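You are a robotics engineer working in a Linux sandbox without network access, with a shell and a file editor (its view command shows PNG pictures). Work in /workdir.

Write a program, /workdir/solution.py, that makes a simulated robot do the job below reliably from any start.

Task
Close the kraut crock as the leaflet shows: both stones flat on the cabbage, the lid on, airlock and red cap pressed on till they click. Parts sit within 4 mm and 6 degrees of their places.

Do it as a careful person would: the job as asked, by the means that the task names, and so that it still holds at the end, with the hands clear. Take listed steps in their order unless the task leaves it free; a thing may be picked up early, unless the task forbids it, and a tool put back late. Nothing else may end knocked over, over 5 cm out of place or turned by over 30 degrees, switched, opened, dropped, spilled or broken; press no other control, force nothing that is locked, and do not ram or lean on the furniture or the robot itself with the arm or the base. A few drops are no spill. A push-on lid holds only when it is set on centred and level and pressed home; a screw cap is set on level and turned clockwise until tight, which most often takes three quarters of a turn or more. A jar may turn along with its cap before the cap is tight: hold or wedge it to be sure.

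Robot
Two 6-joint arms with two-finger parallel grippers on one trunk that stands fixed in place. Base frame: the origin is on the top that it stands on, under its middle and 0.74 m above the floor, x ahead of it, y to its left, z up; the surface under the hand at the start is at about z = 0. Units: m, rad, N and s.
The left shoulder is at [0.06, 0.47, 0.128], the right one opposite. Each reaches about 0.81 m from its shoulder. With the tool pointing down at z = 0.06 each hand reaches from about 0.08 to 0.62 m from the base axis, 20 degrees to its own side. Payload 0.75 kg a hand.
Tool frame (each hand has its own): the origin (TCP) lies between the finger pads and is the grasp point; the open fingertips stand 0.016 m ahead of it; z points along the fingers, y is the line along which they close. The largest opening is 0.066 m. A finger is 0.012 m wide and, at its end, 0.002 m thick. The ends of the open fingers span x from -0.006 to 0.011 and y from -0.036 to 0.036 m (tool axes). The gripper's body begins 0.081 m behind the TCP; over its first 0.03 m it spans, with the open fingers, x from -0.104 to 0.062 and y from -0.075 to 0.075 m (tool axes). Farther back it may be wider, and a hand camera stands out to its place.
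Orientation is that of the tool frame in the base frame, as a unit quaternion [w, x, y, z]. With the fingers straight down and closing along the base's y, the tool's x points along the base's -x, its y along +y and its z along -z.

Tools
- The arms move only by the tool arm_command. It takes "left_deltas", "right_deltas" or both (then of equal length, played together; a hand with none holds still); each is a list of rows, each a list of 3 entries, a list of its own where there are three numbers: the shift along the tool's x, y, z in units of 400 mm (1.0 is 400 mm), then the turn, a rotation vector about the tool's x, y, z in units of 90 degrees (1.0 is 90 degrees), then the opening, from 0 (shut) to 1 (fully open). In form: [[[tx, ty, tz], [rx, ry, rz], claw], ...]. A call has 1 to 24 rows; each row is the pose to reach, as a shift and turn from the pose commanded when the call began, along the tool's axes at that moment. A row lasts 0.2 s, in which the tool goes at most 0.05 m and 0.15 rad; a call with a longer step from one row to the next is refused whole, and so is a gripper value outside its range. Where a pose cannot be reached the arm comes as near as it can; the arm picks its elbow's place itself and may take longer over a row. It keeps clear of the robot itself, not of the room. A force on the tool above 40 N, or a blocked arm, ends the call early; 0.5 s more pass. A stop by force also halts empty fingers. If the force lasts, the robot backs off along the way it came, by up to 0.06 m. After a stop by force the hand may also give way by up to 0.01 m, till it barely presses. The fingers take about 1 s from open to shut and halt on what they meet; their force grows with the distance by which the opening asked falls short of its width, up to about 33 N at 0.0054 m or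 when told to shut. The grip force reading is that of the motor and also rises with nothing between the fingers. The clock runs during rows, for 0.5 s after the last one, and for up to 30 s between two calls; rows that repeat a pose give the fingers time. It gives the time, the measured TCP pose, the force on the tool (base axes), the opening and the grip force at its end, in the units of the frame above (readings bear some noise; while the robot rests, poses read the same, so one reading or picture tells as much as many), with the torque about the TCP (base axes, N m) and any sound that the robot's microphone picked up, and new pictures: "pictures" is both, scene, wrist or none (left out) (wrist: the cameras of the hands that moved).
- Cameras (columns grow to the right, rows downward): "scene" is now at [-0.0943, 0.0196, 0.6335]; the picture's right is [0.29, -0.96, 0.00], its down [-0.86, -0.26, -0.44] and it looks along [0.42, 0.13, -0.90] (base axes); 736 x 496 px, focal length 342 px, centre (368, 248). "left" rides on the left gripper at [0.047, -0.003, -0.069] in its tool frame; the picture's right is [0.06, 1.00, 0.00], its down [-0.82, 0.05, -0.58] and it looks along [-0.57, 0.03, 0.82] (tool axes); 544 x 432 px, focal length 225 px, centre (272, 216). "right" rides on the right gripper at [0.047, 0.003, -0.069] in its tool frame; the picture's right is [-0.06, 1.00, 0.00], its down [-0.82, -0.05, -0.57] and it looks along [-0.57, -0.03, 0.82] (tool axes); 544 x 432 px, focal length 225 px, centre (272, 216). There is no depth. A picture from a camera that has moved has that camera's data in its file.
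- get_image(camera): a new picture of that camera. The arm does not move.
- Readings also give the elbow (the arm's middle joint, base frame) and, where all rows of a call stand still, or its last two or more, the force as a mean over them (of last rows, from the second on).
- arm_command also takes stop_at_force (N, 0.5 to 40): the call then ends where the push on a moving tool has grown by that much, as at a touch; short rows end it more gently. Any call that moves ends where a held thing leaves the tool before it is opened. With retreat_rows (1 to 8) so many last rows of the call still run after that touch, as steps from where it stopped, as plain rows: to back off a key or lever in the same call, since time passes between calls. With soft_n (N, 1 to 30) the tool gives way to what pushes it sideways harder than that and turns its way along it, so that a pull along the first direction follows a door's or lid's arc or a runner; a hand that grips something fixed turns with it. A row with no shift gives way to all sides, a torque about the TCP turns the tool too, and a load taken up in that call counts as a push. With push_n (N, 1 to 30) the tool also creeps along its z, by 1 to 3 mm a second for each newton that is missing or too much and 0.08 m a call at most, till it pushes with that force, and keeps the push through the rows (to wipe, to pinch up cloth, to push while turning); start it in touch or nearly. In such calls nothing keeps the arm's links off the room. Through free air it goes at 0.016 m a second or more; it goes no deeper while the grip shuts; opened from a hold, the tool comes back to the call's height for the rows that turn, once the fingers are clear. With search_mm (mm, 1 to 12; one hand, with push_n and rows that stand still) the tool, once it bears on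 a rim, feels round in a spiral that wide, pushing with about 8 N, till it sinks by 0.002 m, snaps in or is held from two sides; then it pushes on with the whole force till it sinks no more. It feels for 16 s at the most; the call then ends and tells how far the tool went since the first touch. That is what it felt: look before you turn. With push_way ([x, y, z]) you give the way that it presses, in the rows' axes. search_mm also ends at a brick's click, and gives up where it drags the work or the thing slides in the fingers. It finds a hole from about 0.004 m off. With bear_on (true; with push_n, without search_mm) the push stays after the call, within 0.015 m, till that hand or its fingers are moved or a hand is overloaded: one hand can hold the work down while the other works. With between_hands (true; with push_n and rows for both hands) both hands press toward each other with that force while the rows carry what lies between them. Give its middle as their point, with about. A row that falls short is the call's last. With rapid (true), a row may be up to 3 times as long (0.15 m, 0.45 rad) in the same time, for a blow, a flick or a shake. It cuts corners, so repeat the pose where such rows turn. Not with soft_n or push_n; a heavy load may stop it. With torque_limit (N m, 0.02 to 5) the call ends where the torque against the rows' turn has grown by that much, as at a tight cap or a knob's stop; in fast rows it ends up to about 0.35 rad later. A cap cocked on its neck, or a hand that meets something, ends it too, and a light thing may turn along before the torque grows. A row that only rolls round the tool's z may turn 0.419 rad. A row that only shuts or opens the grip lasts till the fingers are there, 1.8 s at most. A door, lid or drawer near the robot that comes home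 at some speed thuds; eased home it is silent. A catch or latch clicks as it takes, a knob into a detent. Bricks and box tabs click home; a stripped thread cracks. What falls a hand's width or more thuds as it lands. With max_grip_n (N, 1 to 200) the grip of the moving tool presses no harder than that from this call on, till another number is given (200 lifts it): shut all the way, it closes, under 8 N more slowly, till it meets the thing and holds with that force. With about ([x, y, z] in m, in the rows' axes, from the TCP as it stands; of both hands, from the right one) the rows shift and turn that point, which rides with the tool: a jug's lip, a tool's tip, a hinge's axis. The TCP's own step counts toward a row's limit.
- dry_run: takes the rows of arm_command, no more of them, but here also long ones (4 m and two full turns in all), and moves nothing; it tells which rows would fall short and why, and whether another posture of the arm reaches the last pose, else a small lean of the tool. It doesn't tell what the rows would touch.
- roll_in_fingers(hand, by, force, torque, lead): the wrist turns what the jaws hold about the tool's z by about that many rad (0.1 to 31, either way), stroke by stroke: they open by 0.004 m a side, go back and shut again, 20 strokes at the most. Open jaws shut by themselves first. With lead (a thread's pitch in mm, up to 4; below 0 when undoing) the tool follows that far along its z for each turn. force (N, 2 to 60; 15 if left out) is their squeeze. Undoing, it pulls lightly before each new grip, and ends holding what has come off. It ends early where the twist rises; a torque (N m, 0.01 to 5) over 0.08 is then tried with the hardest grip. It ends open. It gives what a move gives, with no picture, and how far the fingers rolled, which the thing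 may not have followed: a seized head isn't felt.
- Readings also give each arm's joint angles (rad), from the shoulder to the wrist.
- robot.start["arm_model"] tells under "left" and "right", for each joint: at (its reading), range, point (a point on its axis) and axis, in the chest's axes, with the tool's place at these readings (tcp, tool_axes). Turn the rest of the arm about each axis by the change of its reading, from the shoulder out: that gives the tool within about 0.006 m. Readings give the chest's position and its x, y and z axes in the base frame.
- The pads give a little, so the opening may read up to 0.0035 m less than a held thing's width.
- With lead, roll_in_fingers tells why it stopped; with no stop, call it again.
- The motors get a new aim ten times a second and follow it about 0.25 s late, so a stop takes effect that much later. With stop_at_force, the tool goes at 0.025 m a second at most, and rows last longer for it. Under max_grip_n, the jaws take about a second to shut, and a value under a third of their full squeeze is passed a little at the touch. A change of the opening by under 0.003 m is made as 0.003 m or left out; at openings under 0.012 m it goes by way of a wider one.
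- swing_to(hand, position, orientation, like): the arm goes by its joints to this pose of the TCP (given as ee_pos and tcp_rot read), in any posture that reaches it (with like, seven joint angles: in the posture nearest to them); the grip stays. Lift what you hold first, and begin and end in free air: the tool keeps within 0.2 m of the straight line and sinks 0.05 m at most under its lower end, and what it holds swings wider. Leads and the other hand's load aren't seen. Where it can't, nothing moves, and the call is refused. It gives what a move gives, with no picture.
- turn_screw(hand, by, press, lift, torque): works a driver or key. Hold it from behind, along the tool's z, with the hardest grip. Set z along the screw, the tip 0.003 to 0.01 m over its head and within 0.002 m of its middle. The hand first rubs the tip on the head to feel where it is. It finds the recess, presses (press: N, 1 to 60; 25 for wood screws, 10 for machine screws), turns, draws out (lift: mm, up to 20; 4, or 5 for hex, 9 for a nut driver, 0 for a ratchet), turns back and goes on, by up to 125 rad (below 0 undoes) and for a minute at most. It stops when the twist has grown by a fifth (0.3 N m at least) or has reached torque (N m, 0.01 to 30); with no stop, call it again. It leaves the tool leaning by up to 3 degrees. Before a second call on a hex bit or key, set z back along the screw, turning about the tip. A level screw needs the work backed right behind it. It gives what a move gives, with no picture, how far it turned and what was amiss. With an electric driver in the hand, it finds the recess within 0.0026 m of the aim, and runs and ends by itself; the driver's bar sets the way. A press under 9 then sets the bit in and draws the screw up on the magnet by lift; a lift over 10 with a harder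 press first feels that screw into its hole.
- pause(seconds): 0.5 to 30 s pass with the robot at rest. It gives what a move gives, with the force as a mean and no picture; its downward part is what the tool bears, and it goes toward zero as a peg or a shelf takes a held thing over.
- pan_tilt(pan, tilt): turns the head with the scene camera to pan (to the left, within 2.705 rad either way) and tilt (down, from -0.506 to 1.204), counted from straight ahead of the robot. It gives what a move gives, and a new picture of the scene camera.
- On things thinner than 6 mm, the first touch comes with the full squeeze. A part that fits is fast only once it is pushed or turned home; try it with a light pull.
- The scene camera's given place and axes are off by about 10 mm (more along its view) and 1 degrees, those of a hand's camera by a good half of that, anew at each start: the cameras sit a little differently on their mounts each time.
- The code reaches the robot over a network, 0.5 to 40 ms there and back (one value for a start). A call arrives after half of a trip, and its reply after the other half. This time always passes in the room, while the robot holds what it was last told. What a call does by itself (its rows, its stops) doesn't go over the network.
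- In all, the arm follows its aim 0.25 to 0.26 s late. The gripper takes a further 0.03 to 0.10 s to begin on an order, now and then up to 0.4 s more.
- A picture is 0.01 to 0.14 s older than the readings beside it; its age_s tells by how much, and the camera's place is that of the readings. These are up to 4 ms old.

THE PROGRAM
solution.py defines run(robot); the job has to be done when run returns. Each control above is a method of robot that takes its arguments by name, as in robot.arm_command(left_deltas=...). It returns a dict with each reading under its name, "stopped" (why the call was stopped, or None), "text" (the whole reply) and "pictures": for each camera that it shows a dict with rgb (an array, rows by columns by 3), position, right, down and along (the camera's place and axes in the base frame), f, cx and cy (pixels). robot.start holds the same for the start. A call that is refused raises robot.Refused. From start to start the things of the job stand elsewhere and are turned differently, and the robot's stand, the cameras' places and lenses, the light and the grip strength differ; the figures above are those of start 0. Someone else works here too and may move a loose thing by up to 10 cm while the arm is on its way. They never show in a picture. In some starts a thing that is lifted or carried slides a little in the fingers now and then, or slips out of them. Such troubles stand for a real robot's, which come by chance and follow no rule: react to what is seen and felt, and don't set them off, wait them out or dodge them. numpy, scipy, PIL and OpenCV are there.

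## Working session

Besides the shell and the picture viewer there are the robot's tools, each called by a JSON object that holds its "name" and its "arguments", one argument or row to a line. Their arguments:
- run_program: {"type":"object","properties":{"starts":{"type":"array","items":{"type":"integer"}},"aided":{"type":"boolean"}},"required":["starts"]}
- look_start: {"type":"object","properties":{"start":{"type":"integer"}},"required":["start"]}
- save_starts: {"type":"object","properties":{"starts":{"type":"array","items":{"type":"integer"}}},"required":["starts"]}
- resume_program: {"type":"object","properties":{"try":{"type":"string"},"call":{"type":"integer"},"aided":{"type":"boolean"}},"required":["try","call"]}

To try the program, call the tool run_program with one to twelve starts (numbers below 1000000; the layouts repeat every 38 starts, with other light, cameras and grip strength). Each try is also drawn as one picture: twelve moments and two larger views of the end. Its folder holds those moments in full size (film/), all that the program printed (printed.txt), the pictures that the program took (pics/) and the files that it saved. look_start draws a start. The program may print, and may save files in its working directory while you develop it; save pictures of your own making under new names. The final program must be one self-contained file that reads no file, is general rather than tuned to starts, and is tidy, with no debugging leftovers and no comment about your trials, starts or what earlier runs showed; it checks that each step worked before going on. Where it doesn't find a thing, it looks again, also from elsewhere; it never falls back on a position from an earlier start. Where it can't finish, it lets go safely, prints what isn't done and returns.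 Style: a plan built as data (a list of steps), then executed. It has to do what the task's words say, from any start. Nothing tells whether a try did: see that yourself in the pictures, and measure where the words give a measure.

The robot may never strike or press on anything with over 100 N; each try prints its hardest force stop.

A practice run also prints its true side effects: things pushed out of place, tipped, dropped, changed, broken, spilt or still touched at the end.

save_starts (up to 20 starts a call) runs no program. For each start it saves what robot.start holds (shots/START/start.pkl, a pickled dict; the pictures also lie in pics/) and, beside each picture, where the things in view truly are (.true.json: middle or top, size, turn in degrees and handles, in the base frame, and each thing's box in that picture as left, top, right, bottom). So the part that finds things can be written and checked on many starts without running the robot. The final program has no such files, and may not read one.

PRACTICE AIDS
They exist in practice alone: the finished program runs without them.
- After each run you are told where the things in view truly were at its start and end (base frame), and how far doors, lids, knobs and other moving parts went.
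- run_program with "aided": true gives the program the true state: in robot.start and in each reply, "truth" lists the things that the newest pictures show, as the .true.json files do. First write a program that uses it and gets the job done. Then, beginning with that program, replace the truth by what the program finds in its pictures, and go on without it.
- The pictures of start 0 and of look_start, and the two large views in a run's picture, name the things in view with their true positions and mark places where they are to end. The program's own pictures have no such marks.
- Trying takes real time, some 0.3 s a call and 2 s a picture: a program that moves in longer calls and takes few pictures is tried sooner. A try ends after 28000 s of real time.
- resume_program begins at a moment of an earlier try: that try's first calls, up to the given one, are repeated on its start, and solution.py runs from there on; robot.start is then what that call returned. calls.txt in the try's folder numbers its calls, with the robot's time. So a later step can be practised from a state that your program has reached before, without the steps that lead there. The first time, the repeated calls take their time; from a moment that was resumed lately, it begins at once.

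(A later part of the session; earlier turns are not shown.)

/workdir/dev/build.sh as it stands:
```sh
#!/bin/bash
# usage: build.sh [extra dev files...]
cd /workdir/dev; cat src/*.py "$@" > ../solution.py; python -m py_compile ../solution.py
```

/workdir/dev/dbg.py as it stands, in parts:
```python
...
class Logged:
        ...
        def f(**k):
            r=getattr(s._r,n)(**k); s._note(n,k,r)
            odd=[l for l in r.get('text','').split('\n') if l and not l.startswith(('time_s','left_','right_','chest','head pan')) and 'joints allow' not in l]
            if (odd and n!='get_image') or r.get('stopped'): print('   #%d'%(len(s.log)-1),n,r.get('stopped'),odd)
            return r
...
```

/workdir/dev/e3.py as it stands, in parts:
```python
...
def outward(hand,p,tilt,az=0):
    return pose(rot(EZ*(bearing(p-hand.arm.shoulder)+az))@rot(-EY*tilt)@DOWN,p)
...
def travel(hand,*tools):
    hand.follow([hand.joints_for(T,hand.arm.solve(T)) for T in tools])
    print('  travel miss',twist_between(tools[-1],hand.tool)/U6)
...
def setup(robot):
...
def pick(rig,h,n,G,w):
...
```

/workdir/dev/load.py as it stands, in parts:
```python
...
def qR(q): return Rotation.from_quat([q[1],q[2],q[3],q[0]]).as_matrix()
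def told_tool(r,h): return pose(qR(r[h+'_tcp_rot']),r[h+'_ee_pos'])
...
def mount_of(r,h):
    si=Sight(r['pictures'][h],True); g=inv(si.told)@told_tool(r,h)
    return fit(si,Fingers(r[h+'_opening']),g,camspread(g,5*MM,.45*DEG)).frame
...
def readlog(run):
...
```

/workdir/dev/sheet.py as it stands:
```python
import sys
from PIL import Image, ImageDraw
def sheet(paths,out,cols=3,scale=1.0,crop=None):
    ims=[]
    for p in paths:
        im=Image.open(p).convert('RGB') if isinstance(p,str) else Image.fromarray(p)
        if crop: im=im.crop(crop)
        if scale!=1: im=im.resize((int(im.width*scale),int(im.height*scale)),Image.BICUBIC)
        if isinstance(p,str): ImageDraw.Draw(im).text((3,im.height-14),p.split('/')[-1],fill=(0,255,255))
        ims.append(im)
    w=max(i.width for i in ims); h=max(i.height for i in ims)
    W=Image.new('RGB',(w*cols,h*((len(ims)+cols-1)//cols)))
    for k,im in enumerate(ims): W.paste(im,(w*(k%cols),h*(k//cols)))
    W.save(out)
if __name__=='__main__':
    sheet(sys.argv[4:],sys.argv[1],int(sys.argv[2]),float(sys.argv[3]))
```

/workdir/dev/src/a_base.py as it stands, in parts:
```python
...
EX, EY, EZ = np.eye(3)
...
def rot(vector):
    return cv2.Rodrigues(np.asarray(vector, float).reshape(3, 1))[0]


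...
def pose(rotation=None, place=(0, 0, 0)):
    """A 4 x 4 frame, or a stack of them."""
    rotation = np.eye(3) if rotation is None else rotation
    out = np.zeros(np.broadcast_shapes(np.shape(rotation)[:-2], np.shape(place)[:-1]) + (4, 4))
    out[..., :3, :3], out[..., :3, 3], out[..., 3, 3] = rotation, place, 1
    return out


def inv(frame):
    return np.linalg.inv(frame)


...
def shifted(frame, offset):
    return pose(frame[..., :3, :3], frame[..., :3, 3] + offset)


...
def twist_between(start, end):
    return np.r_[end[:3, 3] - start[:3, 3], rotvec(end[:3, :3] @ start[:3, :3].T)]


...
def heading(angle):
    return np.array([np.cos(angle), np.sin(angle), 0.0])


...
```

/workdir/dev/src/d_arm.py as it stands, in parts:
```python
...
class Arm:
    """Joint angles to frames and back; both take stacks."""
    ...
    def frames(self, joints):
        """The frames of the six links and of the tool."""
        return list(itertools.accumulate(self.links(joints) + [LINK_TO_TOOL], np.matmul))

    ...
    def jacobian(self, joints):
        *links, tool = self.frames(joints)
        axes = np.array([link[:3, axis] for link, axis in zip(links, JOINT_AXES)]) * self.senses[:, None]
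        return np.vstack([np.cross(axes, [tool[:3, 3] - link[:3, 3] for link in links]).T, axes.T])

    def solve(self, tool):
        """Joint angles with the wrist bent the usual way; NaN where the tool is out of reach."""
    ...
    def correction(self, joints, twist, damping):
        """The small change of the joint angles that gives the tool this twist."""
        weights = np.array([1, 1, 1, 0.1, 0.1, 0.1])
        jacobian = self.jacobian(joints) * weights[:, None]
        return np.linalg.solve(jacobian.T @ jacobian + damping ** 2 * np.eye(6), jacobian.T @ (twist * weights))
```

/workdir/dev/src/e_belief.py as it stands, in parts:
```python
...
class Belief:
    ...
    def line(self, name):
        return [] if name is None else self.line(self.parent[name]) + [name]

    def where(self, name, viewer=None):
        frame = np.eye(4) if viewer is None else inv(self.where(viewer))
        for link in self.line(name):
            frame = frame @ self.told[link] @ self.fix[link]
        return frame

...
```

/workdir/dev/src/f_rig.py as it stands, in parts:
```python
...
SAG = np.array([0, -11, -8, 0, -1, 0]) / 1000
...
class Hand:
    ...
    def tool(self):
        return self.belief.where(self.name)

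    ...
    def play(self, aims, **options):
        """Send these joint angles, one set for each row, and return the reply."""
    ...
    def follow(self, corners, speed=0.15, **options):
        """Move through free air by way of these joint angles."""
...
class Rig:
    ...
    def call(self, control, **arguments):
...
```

```bash
cd /workdir; head -62 runs/007_start2/printed.txt; cd dev; cat > pics.py <<'E'
from load import *
L=readlog(sys.argv[1]); ims=[]
want=[int(a) for a in sys.argv[4:]]
for i,(n,k,r) in enumerate(L):
    for c,p in r['pictures'].items():
        if (not want and i) or i in want:
            im=p['rgb'].copy(); cv2.putText(im,f'{i} {c}',(4,16),0,.55,(0,255,255),2); ims.append(im)
sheet(ims,'/tmp/s.png',int(sys.argv[2]),float(sys.argv[3]))
E
python pics.py 007_start2 3 1 7 9 11 22 34 40
```

```text
[np.True_, np.True_]
  travel miss [ 0.2  2.  -0.8  0.4 -0.2  0.2]
    see 4 left  crock q 0.80 n 298 sur 0.2 [-4.6  5.3  3.1 -0.7  0.4 -1. ]
    see 5 right crock q 0.80 n 191 sur 6.4 [ 6.8 14.2 21.3 -5.2 -0.6 -0.6]
    see 5 right lid q 0.78 n 211 sur 14.0 [ 2.7 -3.4 -5.7  0.1 -0.6  0.8]
  travel miss [ 0.5 -0.6 -2.1 -0.2  0.  -0.1]
  travel miss [-0.1  1.1  0.1  0.1 -0.  -0. ]
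  travel miss [ 0.3 -1.7 -1.3 -0.6  0.  -0.4]
  travel miss [-1.4  0.4  0.4  0.4 -0.2  0.1]
  travel miss [-1.2 -2.8  1.2 -0.7 -0.1  0.1]
    see 14 left  stone 2 q 0.90 n 108 sur 3.3 [ 3.1 -1.8 -1.9  0.8  0.7  0.7]
  move miss [ 1.2 -1.  -0.5 -0.3 -0.2 -0. ] F [-0.3  0.5  1.4] open 65.9 0.1
    see 16 left  stone 2 q 0.86 n 131 sur 4.3 [0.9 0.3 0.  0.3 0.6 0.3]
  move miss [-0.3 -1.3  0.2 -0.1 -0.  -0.3] F [ 0.  -0.3  1.4] open 65.9 0.1
    see 18 left  stone 2 q 0.83 n 128 sur 2.0 [ 0.6  0.2 -0.3 -0.1  0.2  0.2]
  move miss [ 0.1  0.1 -0.3 -0.1 -0.1  0.4] F [ 1.  -2.4 -0.9] open 65.9 0.0
    see 20 left  stone 2 q 0.82 n 127 sur 1.5 [-0.   0.2  0.1 -0.3 -0.   0.1]
 before grip [ 0.  -0.1 -0.4  0.1 -0.   0.4]
 grip 0.0137 33.2
    see 22 left  stone 2 q 0.82 n 74 sur 0.4 [-0.   0.3 -0.2  0.4  0.4 -0.1]
 after grip [ 1.  -0.5 -0.1  0.2  0.2  0.1]
  move miss [-1.7 -0.2 -1.   0.3 -0.1 -0.5] F [ 0.6 -0.6 -5.5] open 13.7 32.9
    see 24 left  stone 2 q 0.81 n 74 sur 2.4 [-0.  -1.   0.8 -0.9 -1.7 -0.8]
 after lift [-0.1  0.4  0.1 -1.5 -0.8  0.5]
    TRUE stone 2 [188. 304.  56.] tilt 0 | belief-true [ 0.5  0.1 -0. ] tilt 1.1
  travel miss [-2.4 -2.3 -5.5  0.8  0.4 -0.5]
  move miss [-1.9 -2.4 -2.5  0.1  0.1 -0.1] F [ 1.  -2.6 -2.4] open 13.7 32.7
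    see 27 left  stone 2 q 0.79 n 75 sur 1.4 [ 0.1  0.2 -0.4  0.3  0.4  0.1]
    see 27 left  crock q 0.87 n 153 sur 3.5 [-2.9 -1.5  1.3  0.4 -0.7 -0.3]
 at 75 [-1.1 -1.4 74.9  0.5 -0.7  0.5]
    TRUE stone 2 [248.  -1. 163.] tilt 1 | belief-true [-0.4  1.2  0.4] tilt 0.9
    TRUE crock [280.  17.  63.] tilt 0 | belief-true [ 0.2  0.3 -0.5] tilt 0.0
  move miss [  0.1  -0.5 -10.1   0.8   0.4  -0. ] F [ 2.3 -6.9 -1.8] open 13.7 32.6
    see 29 left  stone 2 q 0.79 n 74 sur 0.2 [-0.1  0.   0.1  0.1 -0.2 -0.1]
    see 29 left  crock q 0.85 n 183 sur 0.4 [-0.1  0.   0.2 -0.2 -0.1 -0. ]
 at 62 [-0.1 -0.2 52.1  0.9  0.6 -0.1]
    TRUE stone 2 [249.   0. 141.] tilt 2 | belief-true [-0.3  1.6  0.1] tilt 1.1
    TRUE crock [280.  17.  63.] tilt 0 | belief-true [ 0.2  0.4 -0.5] tilt 0.0
  move miss [-2.3 -0.6 -3.   0.6  0.4 -0.1] F [ 0.4 -0.9 -5. ] open 13.7 33.1
    see 31 left  stone 2 q 0.79 n 76 sur 109.8 [ 0.3 -2.6  3.5  0.2  0.9  0.4]
    see 31 left  crock q 0.85 n 166 sur 0.3 [-0.  -0.1  0.1  0.  -0.  -0. ]
 at 62 [-2.3  0.1 56.1  1.4 -0.7  0.2]
    TRUE stone 2 [246.   1. 143.] tilt 2 | belief-true [0.3 0.6 1.4] tilt 1.5
    TRUE crock [280.  17.  63.] tilt 0 | belief-true [ 0.2  0.4 -0.5] tilt 0.0
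  move miss [ 0.2  0.4  1.3 -0.2 -0.3 -0. ] F [ 3.  -6.2 -1.9] open 13.7 33.2
    see 33 left  stone 2 q 0.78 n 77 sur 13.6 [-0.1 -0.8  1.4 -0.1 -0.7 -0.2]
    see 33 left  crock q 0.88 n 202 sur 0.3 [-0.2  0.2  0.1 -0.   0.   0. ]
 at 40 [ 0.6  0.4 40.3 -0.4 -0.  -0.2]
    TRUE stone 2 [249.   2. 128.] tilt 0 | belief-true [0.2 0.7 1.4] tilt 0.4
    TRUE crock [280.  17.  63.] tilt 0 | belief-true [ 0.2  0.4 -0.5] tilt 0.0
  move miss [-1.8 -0.7  6.2 -0.7 -0.1 -0.1] F [ 1.2 -0.6 -1.4] open 13.7 33.2
    see 35 left  stone 2 q 0.76 n 77 sur 19.9 [ 0.1  0.4  1.8  0.4 -0.2 -0.2]
    see 35 left  crock q 0.91 n 133 sur 0.2 [-0.1 -0.2 -0.   0.1 -0.1 -0. ]
 at 15 [-1.1 -2.1 20.2 -0.4  0.1 -0. ]
    TRUE stone 2 [247.   0. 109.] tilt 0 | belief-true [0.6 0.1 0.4] tilt 0.5
    TRUE crock [280.  17.  63.] tilt 0 | belief-true [ 0.2  0.4 -0.5] tilt 0.0
  move miss [-0.5 -0.1  1.3 -0.5  0.  -0.1] F [-0.7 -1.3 -1. ] open 13.7 33.2
    see 37 left  stone 2 q 0.73 n 77 sur 6.7 [-0.1 -0.7  0.6 -0.7 -0.8 -0. ]
    see 37 left  crock q 0.87 n 123 sur 0.2 [-0.2  0.  -0.1  0.   0.   0. ]
 at 3 [-0.5 -0.3  3.5 -1.3  0.1 -0.5]
    TRUE stone 2 [248.   2.  93.] tilt 0 | belief-true [ 0.1  0.4 -0.1] tilt 1.3
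    TRUE crock [280.  17.  63.] tilt 0 | belief-true [ 0.1  0.4 -0.5] tilt 0.0
```

View /tmp/s.png

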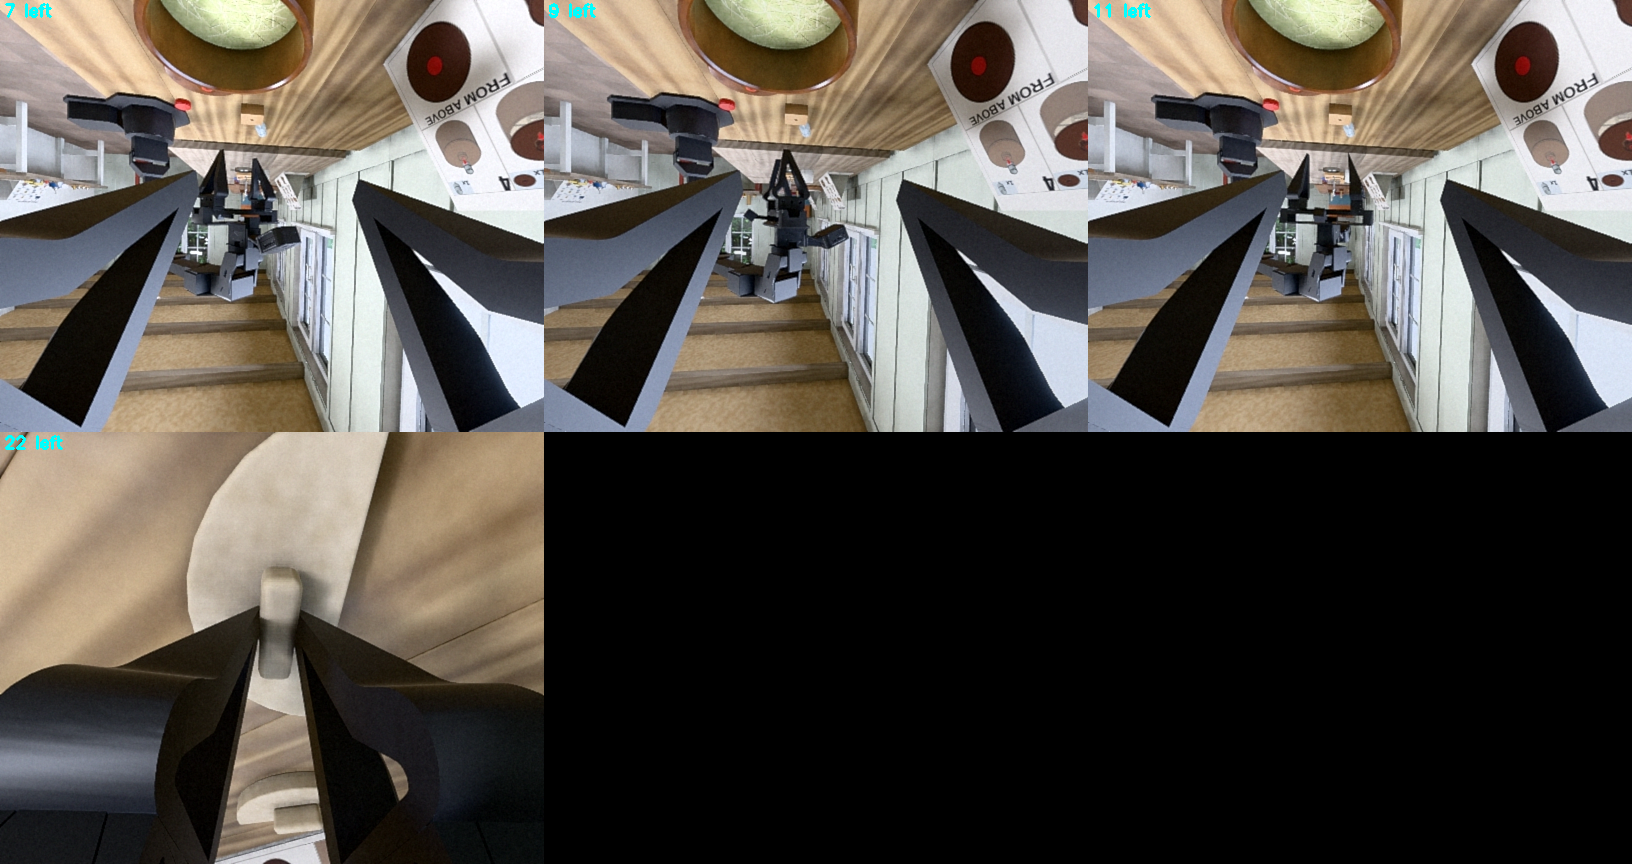

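```bash
cd /workdir/dev; cat > leads.py <<'E'
from load import *
np.set_printoptions(linewidth=220,formatter={'float':lambda v:'%6.1f'%v})
def leads(run,h,show=True):
    L=readlog(run); r=L[0][2]; a=Arm(np.add(r['arm_model'][h]['point'][1],r['chest position']))
    def J(r):
        q=np.delete(r[h+'_joint angles'],2); return q+a.correction(q,twist_between(a.tool(q),told_tool(r,h)),.01)
    q=J(r); C=a.tool(q+SAG); qc=q+SAG; out=[]
    for i,(n,k,r) in enumerate(L):
        if n=='swing_to' and k['hand']==h: C=pose(qR(k['orientation']),k['position'])
        elif h+'_deltas' in k:
            row=k[h+'_deltas'][-1]; C=C@pose(rot(np.array(row[1])*np.pi/2),np.array(row[0])*.4)
            if r['stopped']: C=told_tool(r,h)
        else: continue
        q2=J(r); qc2=a.solve(C); tau=a.jacobian(q2).T@np.r_[r.get(h+'_mean force',r[h+'_wrist_force']),r[h+'_moment']]
        if show: print('%3d'%i,'%2d'%len(k.get(h+'_deltas',[])),'dc',(qc2-qc)*1e3,'dq',(q2-q)*1e3,'lead',(qc2-q2)*1e3,'tau',tau[1:3],'%.0f'%(r[h+'_opening']*1e3))
        out.append((i,q2,qc2-qc,q2-q,qc2-q2,tau,r[h+'_grasp_force'],r[h+'_opening'])); q,qc=q2,qc2
    return out
if __name__=='__main__': leads(sys.argv[1],sys.argv[2])
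E
python leads.py 007_start2 left; python leads.py 007_start2 right
cat > /tmp/v.py <<'E'
import sys; sys.path.insert(0,'/workdir/dev')
from load import *
L=readlog('007_start2')
sheet([L[i][2]['pictures']['left']['rgb'][::-1,::-1].copy() for i in (7,9,11)],'/tmp/s.png',3,3,(215,120,385,295))
E
python /tmp/v.py
```

```text
  3 20 dc [-315.1 -617.4  920.9  939.2 -886.4 -2148.8] dq [-311.4 -613.3  914.0  926.6 -883.1 -2137.9] lead [  -3.7  -15.1   -1.1   12.6   -4.3  -11.0] tau [   0.2   -0.9] 66
 13 18 dc [ 295.3  -74.3  326.7 -916.1  317.8 1533.2] dq [ 289.1  -92.2  325.7 -902.4  316.3 1522.2] lead [   2.5    2.8   -0.1   -1.2   -2.8   -0.0] tau [  -0.3   -0.5] 66
 15  7 dc [ -13.1  109.3  105.7  -13.5 -192.5  -13.1] dq [  -8.7  110.1  106.9  -12.8 -196.5   -8.5] lead [  -1.9    2.0   -1.3   -1.8    1.1   -4.6] tau [  -0.2   -0.1] 66
 17  5 dc [  12.2   86.9   48.8   -6.6 -126.6   19.0] dq [   6.2   86.1   46.6   -5.5 -122.3    6.8] lead [   4.1    2.8    0.8   -2.9   -3.2    7.6] tau [  -0.3   -0.4] 66
 19  2 dc [ -11.5  -17.6    2.2   -4.2    5.7    4.6] dq [  -4.7   -2.3    4.0   -3.7   -2.3   10.4] lead [  -2.7  -12.5   -0.9   -3.4    4.8    1.9] tau [  -0.1   -0.8] 66
 21  2 dc [   0.0   -0.0    0.0    0.0    0.0    0.0] dq [   0.1   -1.6   -0.7   -0.7    5.0    0.6] lead [  -2.8  -10.9   -0.2   -2.7   -0.2    1.3] tau [  -0.1   -0.8] 14
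 23  6 dc [  12.5 -106.3  -90.4    5.3  182.9   -8.8] dq [  10.8 -104.2  -70.0   -0.6  177.0    0.5] lead [  -1.0  -13.0  -20.6    3.2    5.7   -8.1] tau [   1.1    1.1] 14
 25 19 dc [ 291.6  913.0 -1592.7   12.1  687.3 -226.5] dq [ 287.7  912.8 -1601.4   13.8  696.6 -229.7] lead [   2.9  -12.8  -11.9    1.6   -3.6   -4.9] tau [   1.8    2.4] 14
 26  3 dc [   9.7   -8.9   34.2  -25.7  -21.4   27.6] dq [   9.5    0.9   21.7  -24.6  -19.6   20.4] lead [   3.1  -22.6    0.6    0.4   -5.4    2.3] tau [   1.4    0.2] 14
 28  4 dc [ -16.8  -14.9   66.9   17.4  -55.9  -24.6] dq [  -9.6   -0.5   76.1   15.0  -64.4  -15.2] lead [  -4.1  -37.0   -8.6    2.8    3.1   -7.2] tau [   1.2   -0.8] 14
 30  3 dc [  13.3  -18.3  -11.1   -6.0    2.2   14.4] dq [   5.1   -9.4   -7.2   -1.6   10.4    5.1] lead [   4.0  -45.9  -12.6   -1.5   -5.0    2.1] tau [   2.5    1.2] 14
 32  5 dc [ -21.9  -17.1   93.0   23.4  -81.3  -26.0] dq [ -12.3  -22.9   85.6   15.0  -85.6  -15.2] lead [  -5.6  -40.1   -5.1    6.9   -0.7   -8.7] tau [   1.2   -0.8] 14
 34  6 dc [  14.6   23.8   66.9   -5.7  -72.7   17.9] dq [   4.6    0.8   62.7    1.1  -69.3    6.1] lead [   4.5  -17.1   -0.9    0.1   -4.2    3.2] tau [   0.8    0.3] 14
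 36  5 dc [ -11.0    7.3   46.5   -4.7  -47.3  -12.3] dq [  -2.0   -0.2   54.3   -1.1  -55.6   -2.9] lead [  -4.6   -9.6   -8.8   -3.5    4.2   -6.2] tau [   0.6    0.2] 14
 38  3 dc [  15.5   23.9  -27.2  -11.1   14.3   22.9] dq [   6.9   20.3  -23.3  -16.1   21.7    8.8] lead [   4.1   -5.9  -12.7    1.5   -3.2    7.8] tau [   0.1    1.4] 14
 40  2 dc [   0.0    0.0    0.0    0.0    0.0    0.0] dq [   0.3    1.0   -1.7    1.2    2.2    0.2] lead [   3.7   -6.9  -11.0    0.3   -5.5    7.6] tau [  -0.1   -0.3] 20
 41  9 dc [   7.3    9.5 -289.4    0.6  280.7  -13.7] dq [   7.7   11.3 -291.3   -1.1  278.4   -3.2] lead [   3.4   -8.7   -9.2    1.9   -3.1   -2.9] tau [   1.0    1.6] 20
 43  2 dc [   0.0    0.0    0.0    0.0    0.0    0.0] dq [   0.1   -0.6   -3.0   -0.5    6.4    0.1] lead [   3.2   -8.1   -6.2    2.4   -9.5   -3.0] tau [  -0.3   -0.4] 66
 44 15 dc [-719.5 -1012.2 1292.1  959.3 -825.7 -1329.9] dq [-710.5 -1013.0 1297.3  957.6 -841.2 -1329.8] lead [  -5.8   -7.4  -11.4    4.1    6.0   -3.0] tau [  -0.1   -1.0] 66
  6 12 dc [ 131.0   36.8  129.3  -82.3 -214.9 -837.6] dq [ 123.3   29.3  126.0  -80.2 -214.5 -831.5] lead [   7.6   -3.5   -4.7   -2.0   -1.4   -6.0] tau [  -0.7   -0.5] 66
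  8 13 dc [   1.2  -14.3  -19.8    3.1    6.9 1111.0] dq [   2.4    1.3   -9.2    1.9    4.8 1100.5] lead [   6.4  -19.1  -15.3   -0.9    0.6    4.5] tau [   0.1   -0.5] 66
 10 13 dc [ -12.5   -1.9   18.1   -2.5    0.5 1099.4] dq [  -2.1   -0.4    5.3   -5.7    4.9 1104.5] lead [  -4.0  -20.7   -2.5    2.4   -3.7   -0.6] tau [  -0.4   -1.2] 66
 12 18 dc [-955.6 -478.0  286.2    8.5  191.9 -2211.4] dq [-957.0 -484.8  285.8   13.4  187.3 -2208.4] lead [  -2.6  -13.9   -2.1   -2.5    0.9   -3.6] tau [  -0.2   -0.9] 66
 45 16 dc [ 948.1 -112.1  711.4  -10.9 -936.0   15.5] dq [ 945.9 -127.8  709.6  -10.4 -928.5   12.1] lead [  -0.4    1.9   -0.3   -3.0   -6.6   -0.2] tau [  -0.3   -0.4] 66
 47  7 dc [  17.7  149.1   61.6  -18.0 -209.7   11.4] dq [  10.8  150.8   61.0  -17.3 -208.7    9.8] lead [   6.5    0.1    0.4   -3.7   -7.6    1.4] tau [  -0.3   -0.5] 66
 49  5 dc [ -14.2  113.1   13.8  -13.5 -126.8   11.1] dq [  -6.0  113.1   14.3  -11.3 -129.6    4.4] lead [  -1.6    0.1   -0.1   -5.8   -4.8    8.0] tau [  -0.7   -1.0] 66
 51  2 dc [  10.1  -14.7  -17.2   -0.6   -1.5    0.7] dq [   2.6   -4.0   -2.4   -1.6   -0.7    7.2] lead [   5.8  -10.7  -14.9   -4.8   -5.6    1.5] tau [   0.7    0.8] 66
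 53  2 dc [   0.0    0.0    0.0    0.0    0.0    0.0] dq [   3.1   -0.1   -0.9  -14.2    0.1   10.4] lead [   2.7  -10.5  -14.0    9.4   -5.7   -8.9] tau [   0.3    0.2] 40
 55  6 dc [   5.6 -106.3  -68.7    2.1  174.1   -9.9] dq [   3.7  -99.4  -58.8   13.0  174.1  -25.1] lead [   4.6  -17.4  -23.9   -1.5   -5.8    6.3] tau [   1.9    2.0] 40
 57 12 dc [  -2.4  -35.8 -227.8   10.9  295.5  -26.3] dq [   2.3  -53.1 -251.8    9.3  289.8  -19.9] lead [  -0.0   -0.0    0.0    0.0   -0.1   -0.0] tau [   0.2   -0.0] 0
```

View /tmp/s.png

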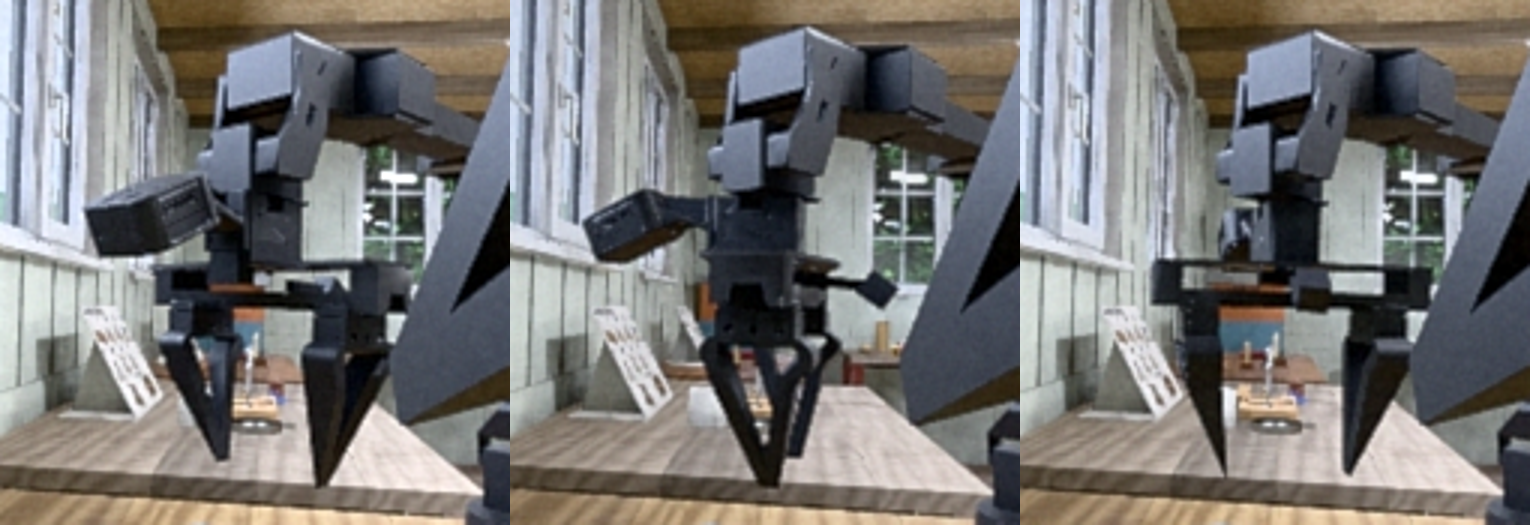

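```bash
cd /workdir/dev; sed -n '1,/^def run/p' e3.py | head -n -1 > e3lib.py; cat > e4.py <<'E'
def sweep(rig,h,rng,n):
    for k in range(n):
        r=rng.uniform(.28,.62); tilt=rng.uniform(0,.5)+(r>.5)*.45; a=-h.arm.side*rng.uniform(0,.3)
        p=h.arm.shoulder*[1,1,0]+heading(a-h.arm.side*(r>.36)*.8)*r+EZ*rng.uniform(.22,.24)
        q=h.arm.solve(outward(h,p,tilt,rng.uniform(-.5,.5)))
        if not (q[2]>.6 and .35<q[4]<2.05): continue
        h.follow([q])
        for j in range(6):
            d=rng.choice([-1,1],6)*rng.uniform(.005,.03,6)*[1,1.3,1,1,1,1]; a0=h.joints+h.lead; a1=q+SAG+d
            h.play(list(np.linspace(a0,a1,rng.integers(2,5))[1:])+[a1])
def run(robot):
    rig=setup(robot); b=rig.belief; L,R=rig.hands; rng=np.random.default_rng(1)
    for h in (L,R):
        T=outward(h,h.arm.shoulder+[.27,0,.15],0); travel(h,T)
        rig.call('swing_to',hand=h.name,position=T[:3,3].tolist(),orientation=np.roll(Rotation.from_matrix(T[:3,:3]).as_quat(),1).tolist())
    sweep(rig,R,rng,14)
    n='lid'; S=b.where(n); G=inv(S)@outward(R,S[:3,3]+EZ*.030,.2)@pose(None,[-.0025,0,-.009])
    pick(rig,R,n,G,.0395)
    travel(R,shifted(R.tool,EZ*.16))
    sweep(rig,R,rng,14)
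E
./build.sh dbg.py e3lib.py e4.py
```

```text
(no output)
```

{"name": "run_program", "arguments": {
  "starts": [3,8,9,18],
  "aided": true
}}

```text
start 3: the program crashed; ended at 52 s after 39 calls; force stops 0; side effects: none; picture: runs/008_start3/film.png
truly, at the start (base frame, m): kraut crock middle [0.427, -0.036, 0.063], turned -67.0 degrees; weight stone middle [0.115, 0.011, 0.017], turned -95.0 degrees; weight stone middle [0.408, 0.346, 0.017], turned 101.0 degrees; crock lid middle [0.165, -0.287, 0.02], turned 21.0 degrees; airlock middle [0.32, -0.209, 0.016], turned -18.0 degrees; airlock cap middle [0.34, -0.312, 0.007], turned 42.0 degrees; kraut crock leaflet middle [0.654, -0.016, 0.133], turned -89.0 degrees; drilled block middle [0.348, -0.443, 0.014], turned -84.0 degrees
truly, at the end (base frame, m): kraut crock middle [0.427, -0.036, 0.063], turned -67.0 degrees; weight stone middle [0.115, 0.011, 0.017], turned -95.0 degrees; weight stone middle [0.408, 0.346, 0.017], turned 101.0 degrees; crock lid middle [0.165, -0.287, 0.02], turned 21.0 degrees; airlock middle [0.32, -0.209, 0.016], turned -18.0 degrees; airlock cap middle [0.34, -0.312, 0.007], turned 42.0 degrees; kraut crock leaflet middle [0.654, -0.016, 0.133], turned -89.0 degrees
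[np.True_, np.True_]
  travel miss [ 0.1 -0.4  0.6 -0.3  0.   0.1]
  travel miss [-2.3 -0.7  2.3 -0.2  0.  -0.2]
Traceback (most recent call last):
  File "solution.py", line 658, in call
    self.reply = getattr(self.robot, control)(**arguments)
                 ~~~~~~~~~~~~~~~~~~~~~~~~~~~~^^^^^^^^^^^^^
  File "solution.py", line 702, in f
    r=getattr(s._r,n)(**k); s._note(n,k,r)
Refused: row 1 steps farther than a row can; nothing moved

The above exception was the direct cause of the following exception:

Traceback (most recent call last):
  File "solution.py", line 778, in run
    sweep(rig,R,rng,14)
    ~~~~~^^^^^^^^^^^^^^
  File "solution.py", line 772, in sweep
    h.play(list(np.linspace(a0,a1,rng.integers(2,5))[1:])+[a1])
    ~~~~~~^^^^^^^^^^^^^^^^^^^^^^^^^^^^^^^^^^^^^^^^^^^^^^^^^^^^^
  File "solution.py", line 606, in play
    reply = self.rig.call('arm_command', **{self.name + '_deltas': rows}, **options)
  File "solution.py", line 660, in call
    raise Trouble(f'{control} was refused: {refusal}') from refusal
<run_path>.Trouble: arm_command was refused: row 1 steps farther than a row can; nothing moved

start 8: the program crashed; ended at 52 s after 39 calls; force stops 0; side effects: none; picture: runs/008_start8/film.png
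truly, at the start (base frame, m): kraut crock middle [0.267, -0.045, 0.063], turned -86.0 degrees; weight stone middle [0.327, 0.178, 0.017], turned 110.0 degrees; weight stone middle [0.175, 0.158, 0.017], turned 109.0 degrees; crock lid middle [0.238, -0.247, 0.02], turned 101.0 degrees; airlock middle [0.474, -0.362, 0.016], turned -82.0 degrees; airlock cap middle [0.123, -0.068, 0.007], turned 61.0 degrees; drilled block middle [0.31, -0.425, 0.014], turned -83.0 degrees; kraut crock leaflet middle [0.62, -0.121, 0.133], turned -85.0 degrees
truly, at the end (base frame, m): kraut crock middle [0.267, -0.045, 0.063], turned -86.0 degrees; weight stone middle [0.327, 0.178, 0.017], turned 110.0 degrees; weight stone middle [0.175, 0.158, 0.017], turned 109.0 degrees; crock lid middle [0.238, -0.247, 0.02], turned 101.0 degrees; airlock middle [0.474, -0.362, 0.016], turned -82.0 degrees; airlock cap middle [0.123, -0.068, 0.007], turned 61.0 degrees; kraut crock leaflet middle [0.62, -0.121, 0.133], turned -85.0 degrees
[np.True_, np.True_]
  travel miss [-1.6  1.3  0.7 -0.5 -0.2  0.2]
  travel miss [-2.1 -0.3 -0.9  0.2  0.5 -0.2]
Traceback (most recent call last):
  File "solution.py", line 658, in call
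    self.reply = getattr(self.robot, control)(**arguments)
                 ~~~~~~~~~~~~~~~~~~~~~~~~~~~~^^^^^^^^^^^^^
  File "solution.py", line 702, in f
    r=getattr(s._r,n)(**k); s._note(n,k,r)
Refused: row 1 steps farther than a row can; nothing moved

The above exception was the direct cause of the following exception:

Traceback (most recent call last):
  File "solution.py", line 778, in run
    sweep(rig,R,rng,14)
    ~~~~~^^^^^^^^^^^^^^
  File "solution.py", line 772, in sweep
    h.play(list(np.linspace(a0,a1,rng.integers(2,5))[1:])+[a1])
    ~~~~~~^^^^^^^^^^^^^^^^^^^^^^^^^^^^^^^^^^^^^^^^^^^^^^^^^^^^^
  File "solution.py", line 606, in play
    reply = self.rig.call('arm_command', **{self.name + '_deltas': rows}, **options)
  File "solution.py", line 660, in call
    raise Trouble(f'{control} was refused: {refusal}') from refusal
<run_path>.Trouble: arm_command was refused: row 1 steps farther than a row can; nothing moved

start 9: the program crashed; ended at 52 s after 39 calls; force stops 0; side effects: none; picture: runs/008_start9/film.png
truly, at the start (base frame, m): kraut crock middle [0.292, -0.072, 0.063], turned -98.0 degrees; weight stone middle [0.247, 0.126, 0.017], turned -155.0 degrees; weight stone middle [0.195, 0.341, 0.017], turned -92.0 degrees; crock lid middle [0.197, -0.298, 0.02], turned -29.0 degrees; airlock middle [0.414, -0.51, 0.016], turned -129.0 degrees; airlock cap middle [0.34, -0.572, 0.007], turned 171.0 degrees; kraut crock leaflet middle [0.539, 0.013, 0.133], turned -78.0 degrees; drilled block middle [0.31, -0.461, 0.014], turned -89.0 degrees
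truly, at the end (base frame, m): kraut crock middle [0.292, -0.072, 0.063], turned -98.0 degrees; weight stone middle [0.247, 0.126, 0.017], turned -155.0 degrees; weight stone middle [0.195, 0.341, 0.017], turned -92.0 degrees; crock lid middle [0.197, -0.298, 0.02], turned -29.0 degrees; airlock middle [0.414, -0.51, 0.016], turned -129.0 degrees; airlock cap middle [0.34, -0.572, 0.007], turned 171.0 degrees; kraut crock leaflet middle [0.539, 0.013, 0.133], turned -78.0 degrees
[np.True_, np.True_]
  travel miss [-0.3  0.5  0.6 -0.1 -0.3  0.1]
  travel miss [-0.5  0.5  0.8 -0.3  0.3 -0.1]
Traceback (most recent call last):
  File "solution.py", line 658, in call
    self.reply = getattr(self.robot, control)(**arguments)
                 ~~~~~~~~~~~~~~~~~~~~~~~~~~~~^^^^^^^^^^^^^
  File "solution.py", line 702, in f
    r=getattr(s._r,n)(**k); s._note(n,k,r)
Refused: row 1 steps farther than a row can; nothing moved

The above exception was the direct cause of the following exception:

Traceback (most recent call last):
  File "solution.py", line 778, in run
    sweep(rig,R,rng,14)
    ~~~~~^^^^^^^^^^^^^^
  File "solution.py", line 772, in sweep
    h.play(list(np.linspace(a0,a1,rng.integers(2,5))[1:])+[a1])
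    ~~~~~~^^^^^^^^^^^^^^^^^^^^^^^^^^^^^^^^^^^^^^^^^^^^^^^^^^^^^
  File "solution.py", line 606, in play
    reply = self.rig.call('arm_command', **{self.name + '_deltas': rows}, **options)
  File "solution.py", line 660, in call
    raise Trouble(f'{control} was refused: {refusal}') from refusal
<run_path>.Trouble: arm_command was refused: row 1 steps farther than a row can; nothing moved

start 18: the program crashed; ended at 53 s after 39 calls; force stops 0; side effects: none; picture: runs/008_start18/film.png
truly, at the start (base frame, m): kraut crock middle [0.338, -0.002, 0.063], turned -105.0 degrees; weight stone middle [0.121, 0.049, 0.017], turned 104.0 degrees; weight stone middle [0.218, 0.354, 0.017], turned 67.0 degrees; crock lid middle [0.163, -0.274, 0.02], turned -103.0 degrees; airlock middle [0.474, -0.358, 0.016], turned 92.0 degrees; airlock cap middle [0.338, -0.187, 0.007], turned -140.0 degrees; drilled block middle [0.324, -0.376, 0.014], turned -86.0 degrees; kraut crock leaflet middle [0.616, 0.087, 0.133], turned -88.0 degrees
truly, at the end (base frame, m): kraut crock middle [0.338, -0.002, 0.063], turned -105.0 degrees; weight stone middle [0.121, 0.049, 0.017], turned 104.0 degrees; weight stone middle [0.218, 0.354, 0.017], turned 67.0 degrees; crock lid middle [0.163, -0.274, 0.02], turned -103.0 degrees; airlock middle [0.474, -0.358, 0.016], turned 92.0 degrees; airlock cap middle [0.338, -0.187, 0.007], turned -140.0 degrees; kraut crock leaflet middle [0.616, 0.087, 0.133], turned -88.0 degrees; drilled block middle [0.324, -0.376, 0.014], turned -86.0 degrees
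[np.True_, np.True_]
  travel miss [-1.6  0.7 -0.2 -0.2 -0.1 -0.1]
  travel miss [-2.   0.8 -0.5 -0.2  0.   0. ]
Traceback (most recent call last):
  File "solution.py", line 658, in call
    self.reply = getattr(self.robot, control)(**arguments)
                 ~~~~~~~~~~~~~~~~~~~~~~~~~~~~^^^^^^^^^^^^^
  File "solution.py", line 702, in f
    r=getattr(s._r,n)(**k); s._note(n,k,r)
Refused: row 1 steps farther than a row can; nothing moved

The above exception was the direct cause of the following exception:

Traceback (most recent call last):
  File "solution.py", line 778, in run
    sweep(rig,R,rng,14)
    ~~~~~^^^^^^^^^^^^^^
  File "solution.py", line 772, in sweep
    h.play(list(np.linspace(a0,a1,rng.integers(2,5))[1:])+[a1])
    ~~~~~~^^^^^^^^^^^^^^^^^^^^^^^^^^^^^^^^^^^^^^^^^^^^^^^^^^^^^
  File "solution.py", line 606, in play
    reply = self.rig.call('arm_command', **{self.name + '_deltas': rows}, **options)
  File "solution.py", line 660, in call
    raise Trouble(f'{control} was refused: {refusal}') from refusal
<run_path>.Trouble: arm_command was refused: row 1 steps farther than a row can; nothing moved
```

```bash
cd /workdir/dev; sed -i 's/rng.integers(2,5)/rng.integers(3,6)/' e4.py; cat > quiet.py <<'E'
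import builtins as _b, traceback as _tb
def print(*a,**k):
    with open('dev.txt','a') as f: _b.print(*a,**k,file=f)
_run=run
def run(robot):
    try: _run(robot)
    except Exception as e: print(_tb.format_exc()); _b.print('EXC',repr(e)[:150])
E
./build.sh dbg.py e3lib.py e4.py quiet.py; rm -rf ../runs/008*
```

```text
(no output)
```

{"name": "run_program", "arguments": {
  "starts": [3,8,9,18],
  "aided": true
}}

```text
start 3: the program ran to its end; ended at 330 s after 215 calls; force stops 0; side effects: none; picture: runs/009_start3/film.png
truly, at the start (base frame, m): kraut crock middle [0.427, -0.036, 0.063], turned -67.0 degrees; weight stone middle [0.115, 0.011, 0.017], turned -95.0 degrees; weight stone middle [0.408, 0.346, 0.017], turned 101.0 degrees; crock lid middle [0.165, -0.287, 0.02], turned 21.0 degrees; airlock middle [0.32, -0.209, 0.016], turned -18.0 degrees; airlock cap middle [0.34, -0.312, 0.007], turned 42.0 degrees; kraut crock leaflet middle [0.654, -0.016, 0.133], turned -89.0 degrees; drilled block middle [0.348, -0.443, 0.014], turned -84.0 degrees
truly, at the end (base frame, m): kraut crock middle [0.427, -0.036, 0.063], turned -67.0 degrees; weight stone middle [0.115, 0.011, 0.017], turned -95.0 degrees; weight stone middle [0.408, 0.346, 0.017], turned 101.0 degrees; crock lid middle [0.13, -0.206, 0.02], turned 21.0 degrees; airlock middle [0.32, -0.209, 0.016], turned -18.0 degrees; airlock cap middle [0.34, -0.312, 0.007], turned 42.0 degrees; drilled block middle [0.348, -0.443, 0.014], turned -84.0 degrees; kraut crock leaflet middle [0.654, -0.016, 0.133], turned -89.0 degrees

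start 8: the program ran to its end; ended at 334 s after 215 calls; force stops 0; side effects: kraut lid is still touched; picture: runs/009_start8/film.png
truly, at the start (base frame, m): kraut crock middle [0.267, -0.045, 0.063], turned -86.0 degrees; weight stone middle [0.327, 0.178, 0.017], turned 110.0 degrees; weight stone middle [0.175, 0.158, 0.017], turned 109.0 degrees; crock lid middle [0.238, -0.247, 0.02], turned 101.0 degrees; airlock middle [0.474, -0.362, 0.016], turned -82.0 degrees; airlock cap middle [0.123, -0.068, 0.007], turned 61.0 degrees; drilled block middle [0.31, -0.425, 0.014], turned -83.0 degrees; kraut crock leaflet middle [0.62, -0.121, 0.133], turned -85.0 degrees
truly, at the end (base frame, m): kraut crock middle [0.267, -0.045, 0.063], turned -86.0 degrees; weight stone middle [0.327, 0.178, 0.017], turned 110.0 degrees; weight stone middle [0.175, 0.158, 0.017], turned 109.0 degrees; crock lid middle [0.35, -0.149, 0.197], turned 65.0 degrees; airlock middle [0.474, -0.362, 0.016], turned -82.0 degrees; airlock cap middle [0.123, -0.068, 0.007], turned 61.0 degrees; kraut crock leaflet middle [0.62, -0.121, 0.133], turned -85.0 degrees; drilled block middle [0.31, -0.425, 0.014], turned -83.0 degrees

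start 9: the program ran to its end; ended at 336 s after 215 calls; force stops 0; side effects: kraut lid is still touched; picture: runs/009_start9/film.png
truly, at the start (base frame, m): kraut crock middle [0.292, -0.072, 0.063], turned -98.0 degrees; weight stone middle [0.247, 0.126, 0.017], turned -155.0 degrees; weight stone middle [0.195, 0.341, 0.017], turned -92.0 degrees; crock lid middle [0.197, -0.298, 0.02], turned -29.0 degrees; airlock middle [0.414, -0.51, 0.016], turned -129.0 degrees; airlock cap middle [0.34, -0.572, 0.007], turned 171.0 degrees; kraut crock leaflet middle [0.539, 0.013, 0.133], turned -78.0 degrees; drilled block middle [0.31, -0.461, 0.014], turned -89.0 degrees
truly, at the end (base frame, m): kraut crock middle [0.292, -0.072, 0.063], turned -98.0 degrees; weight stone middle [0.247, 0.126, 0.017], turned -155.0 degrees; weight stone middle [0.195, 0.341, 0.017], turned -92.0 degrees; crock lid middle [0.354, -0.144, 0.219], turned -49.0 degrees; airlock middle [0.414, -0.51, 0.016], turned -129.0 degrees; airlock cap middle [0.34, -0.572, 0.007], turned 171.0 degrees; kraut crock leaflet middle [0.539, 0.013, 0.133], turned -78.0 degrees; drilled block middle [0.31, -0.461, 0.014], turned -89.0 degrees

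start 18: the program ran to its end; ended at 337 s after 215 calls; force stops 0; side effects: kraut lid is still touched; picture: runs/009_start18/film.png
truly, at the start (base frame, m): kraut crock middle [0.338, -0.002, 0.063], turned -105.0 degrees; weight stone middle [0.121, 0.049, 0.017], turned 104.0 degrees; weight stone middle [0.218, 0.354, 0.017], turned 67.0 degrees; crock lid middle [0.163, -0.274, 0.02], turned -103.0 degrees; airlock middle [0.474, -0.358, 0.016], turned 92.0 degrees; airlock cap middle [0.338, -0.187, 0.007], turned -140.0 degrees; drilled block middle [0.324, -0.376, 0.014], turned -86.0 degrees; kraut crock leaflet middle [0.616, 0.087, 0.133], turned -88.0 degrees
truly, at the end (base frame, m): kraut crock middle [0.338, -0.002, 0.063], turned -105.0 degrees; weight stone middle [0.121, 0.049, 0.017], turned 104.0 degrees; weight stone middle [0.218, 0.354, 0.017], turned 67.0 degrees; crock lid middle [0.356, -0.157, 0.216], turned -141.0 degrees; airlock middle [0.474, -0.358, 0.016], turned 92.0 degrees; airlock cap middle [0.338, -0.187, 0.007], turned -140.0 degrees; drilled block middle [0.324, -0.376, 0.014], turned -86.0 degrees; kraut crock leaflet middle [0.616, 0.087, 0.133], turned -88.0 degrees
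```

```bash
cd /workdir/dev; cat > /tmp/v.py <<'E'
import sys; sys.path.insert(0,'/workdir/dev')
from leads import *
a=Arm([.06,-.47,.128])
img=np.full((4*260,6*270,3),255,np.uint8); DD={}
for row,s in enumerate((3,8,9,18)):
    D=leads(f'009_start{s}','right',False)[2:]; DD[s]=D
    for i,q,dc,dq,lead,tau,gf,op in D:
        F=a.frames(q); J=a.jacobian(q); pts=[f[:3,3] for f in F]; ax=J[3:].T
        ms=[(0.8,(pts[1]+2*pts[2])/3,2),(0.75,(pts[2]+pts[3])/2,4),(0.7,pts[3]+.09*F[-1][:3,2]-.01*F[-1][:3,0],6)]
        load=gf>10 and op>.02
        if load: ms.append((.3,pts[6],6))
        g=np.array([sum(m*9.81*ax[j]@np.cross(p-pts[j],-EZ) for m,p,n in ms if j<n) for j in range(6)])
        for j in range(6):
            x=[dq[0]/.06+.5,g[1]/11,g[2]/6,g[3]/1.5+.5,g[4]/1.5+.1,dq[5]/.06+.5][j]
            col=(160,160,160) if abs(dq[j])<.003 else (255,0,0) if dq[j]>0 else (0,0,255)
            cv2.circle(img,(int(j*270+np.clip(x,0,1)*260),int(row*260+80-lead[j]*4000)),3 if load else 1,col,1)
    for j in range(6):
        for v in range(-40,20,10): cv2.line(img,(j*270,row*260+80-v*4),(j*270+(260 if v==0 else 8),row*260+80-v*4),(0,0,0))
sheet([img],'/tmp/s.png',1); pickle.dump(DD,open('leads.pkl','wb'))
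E
python /tmp/v.py; cat ../runs/009_start8/dev.txt
```

```text
[np.True_, np.True_]
  travel miss [-1.4  1.3  0.9 -0.5 -0.2  0.2]
  travel miss [-2.5  0.1 -0.8  0.2  0.5 -0.1]
  travel miss [-1.3  0.5 -0.1  0.6  0.1 -0.3]
    see 106 right lid q 0.83 n 282 sur 0.1 [-1.6 -0.5 -1.9  0.2 -0.1 -0.2]
  move miss [ 0.9 -1.2 -1.5 -0.2 -0.1  0.1] F [-0.5  1.   1.8] open 66.0 0.0
    see 108 right lid q 0.86 n 264 sur 0.4 [-0.4 -0.4 -0.1  0.1  0.  -0.1]
  move miss [-0.7 -0.1 -2.3 -0.2  0.2  0.1] F [0.5 0.4 1.9] open 66.0 0.2
    see 110 right lid q 0.86 n 268 sur 0.6 [ 0.1 -0.1  0.5 -0.  -0.  -0. ]
  move miss [ 0.6 -0.   0.1  0.   0.1 -0.2] F [-0.2  0.  -2.1] open 66.0 0.0
    see 112 right lid q 0.85 n 272 sur 0.5 [ 0.1 -0.  -0.2  0.   0.   0. ]
 before grip [ 0.7  0.   0.   0.   0.1 -0.1]
 grip 0.0396 32.7
    see 114 right lid q 0.87 n 220 sur 0.5 [-0.7  0.  -0.1 -0.1  0.   0. ]
 after grip [ 0.4  0.5  0.1  0.   0.1 -0.6]
  move miss [-1.  -2.3 -3.3 -0.6  0.2  0.1] F [ 0.7  0.6 -7.1] open 39.6 32.8
    see 116 right lid q 0.89 n 220 sur 0.0 [-0.   0.   0.  -0.1  0.   0. ]
 after lift [ 0.4  0.5  0.1 -0.1  0.1 -0.6]
    TRUE lid [ 237. -251.   56.] tilt 0 | belief-true [0.1 0.5 0.2] tilt 0.5
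  travel miss [-1.  -0.2 -0.8 -0.1 -0.  -0.1]
```

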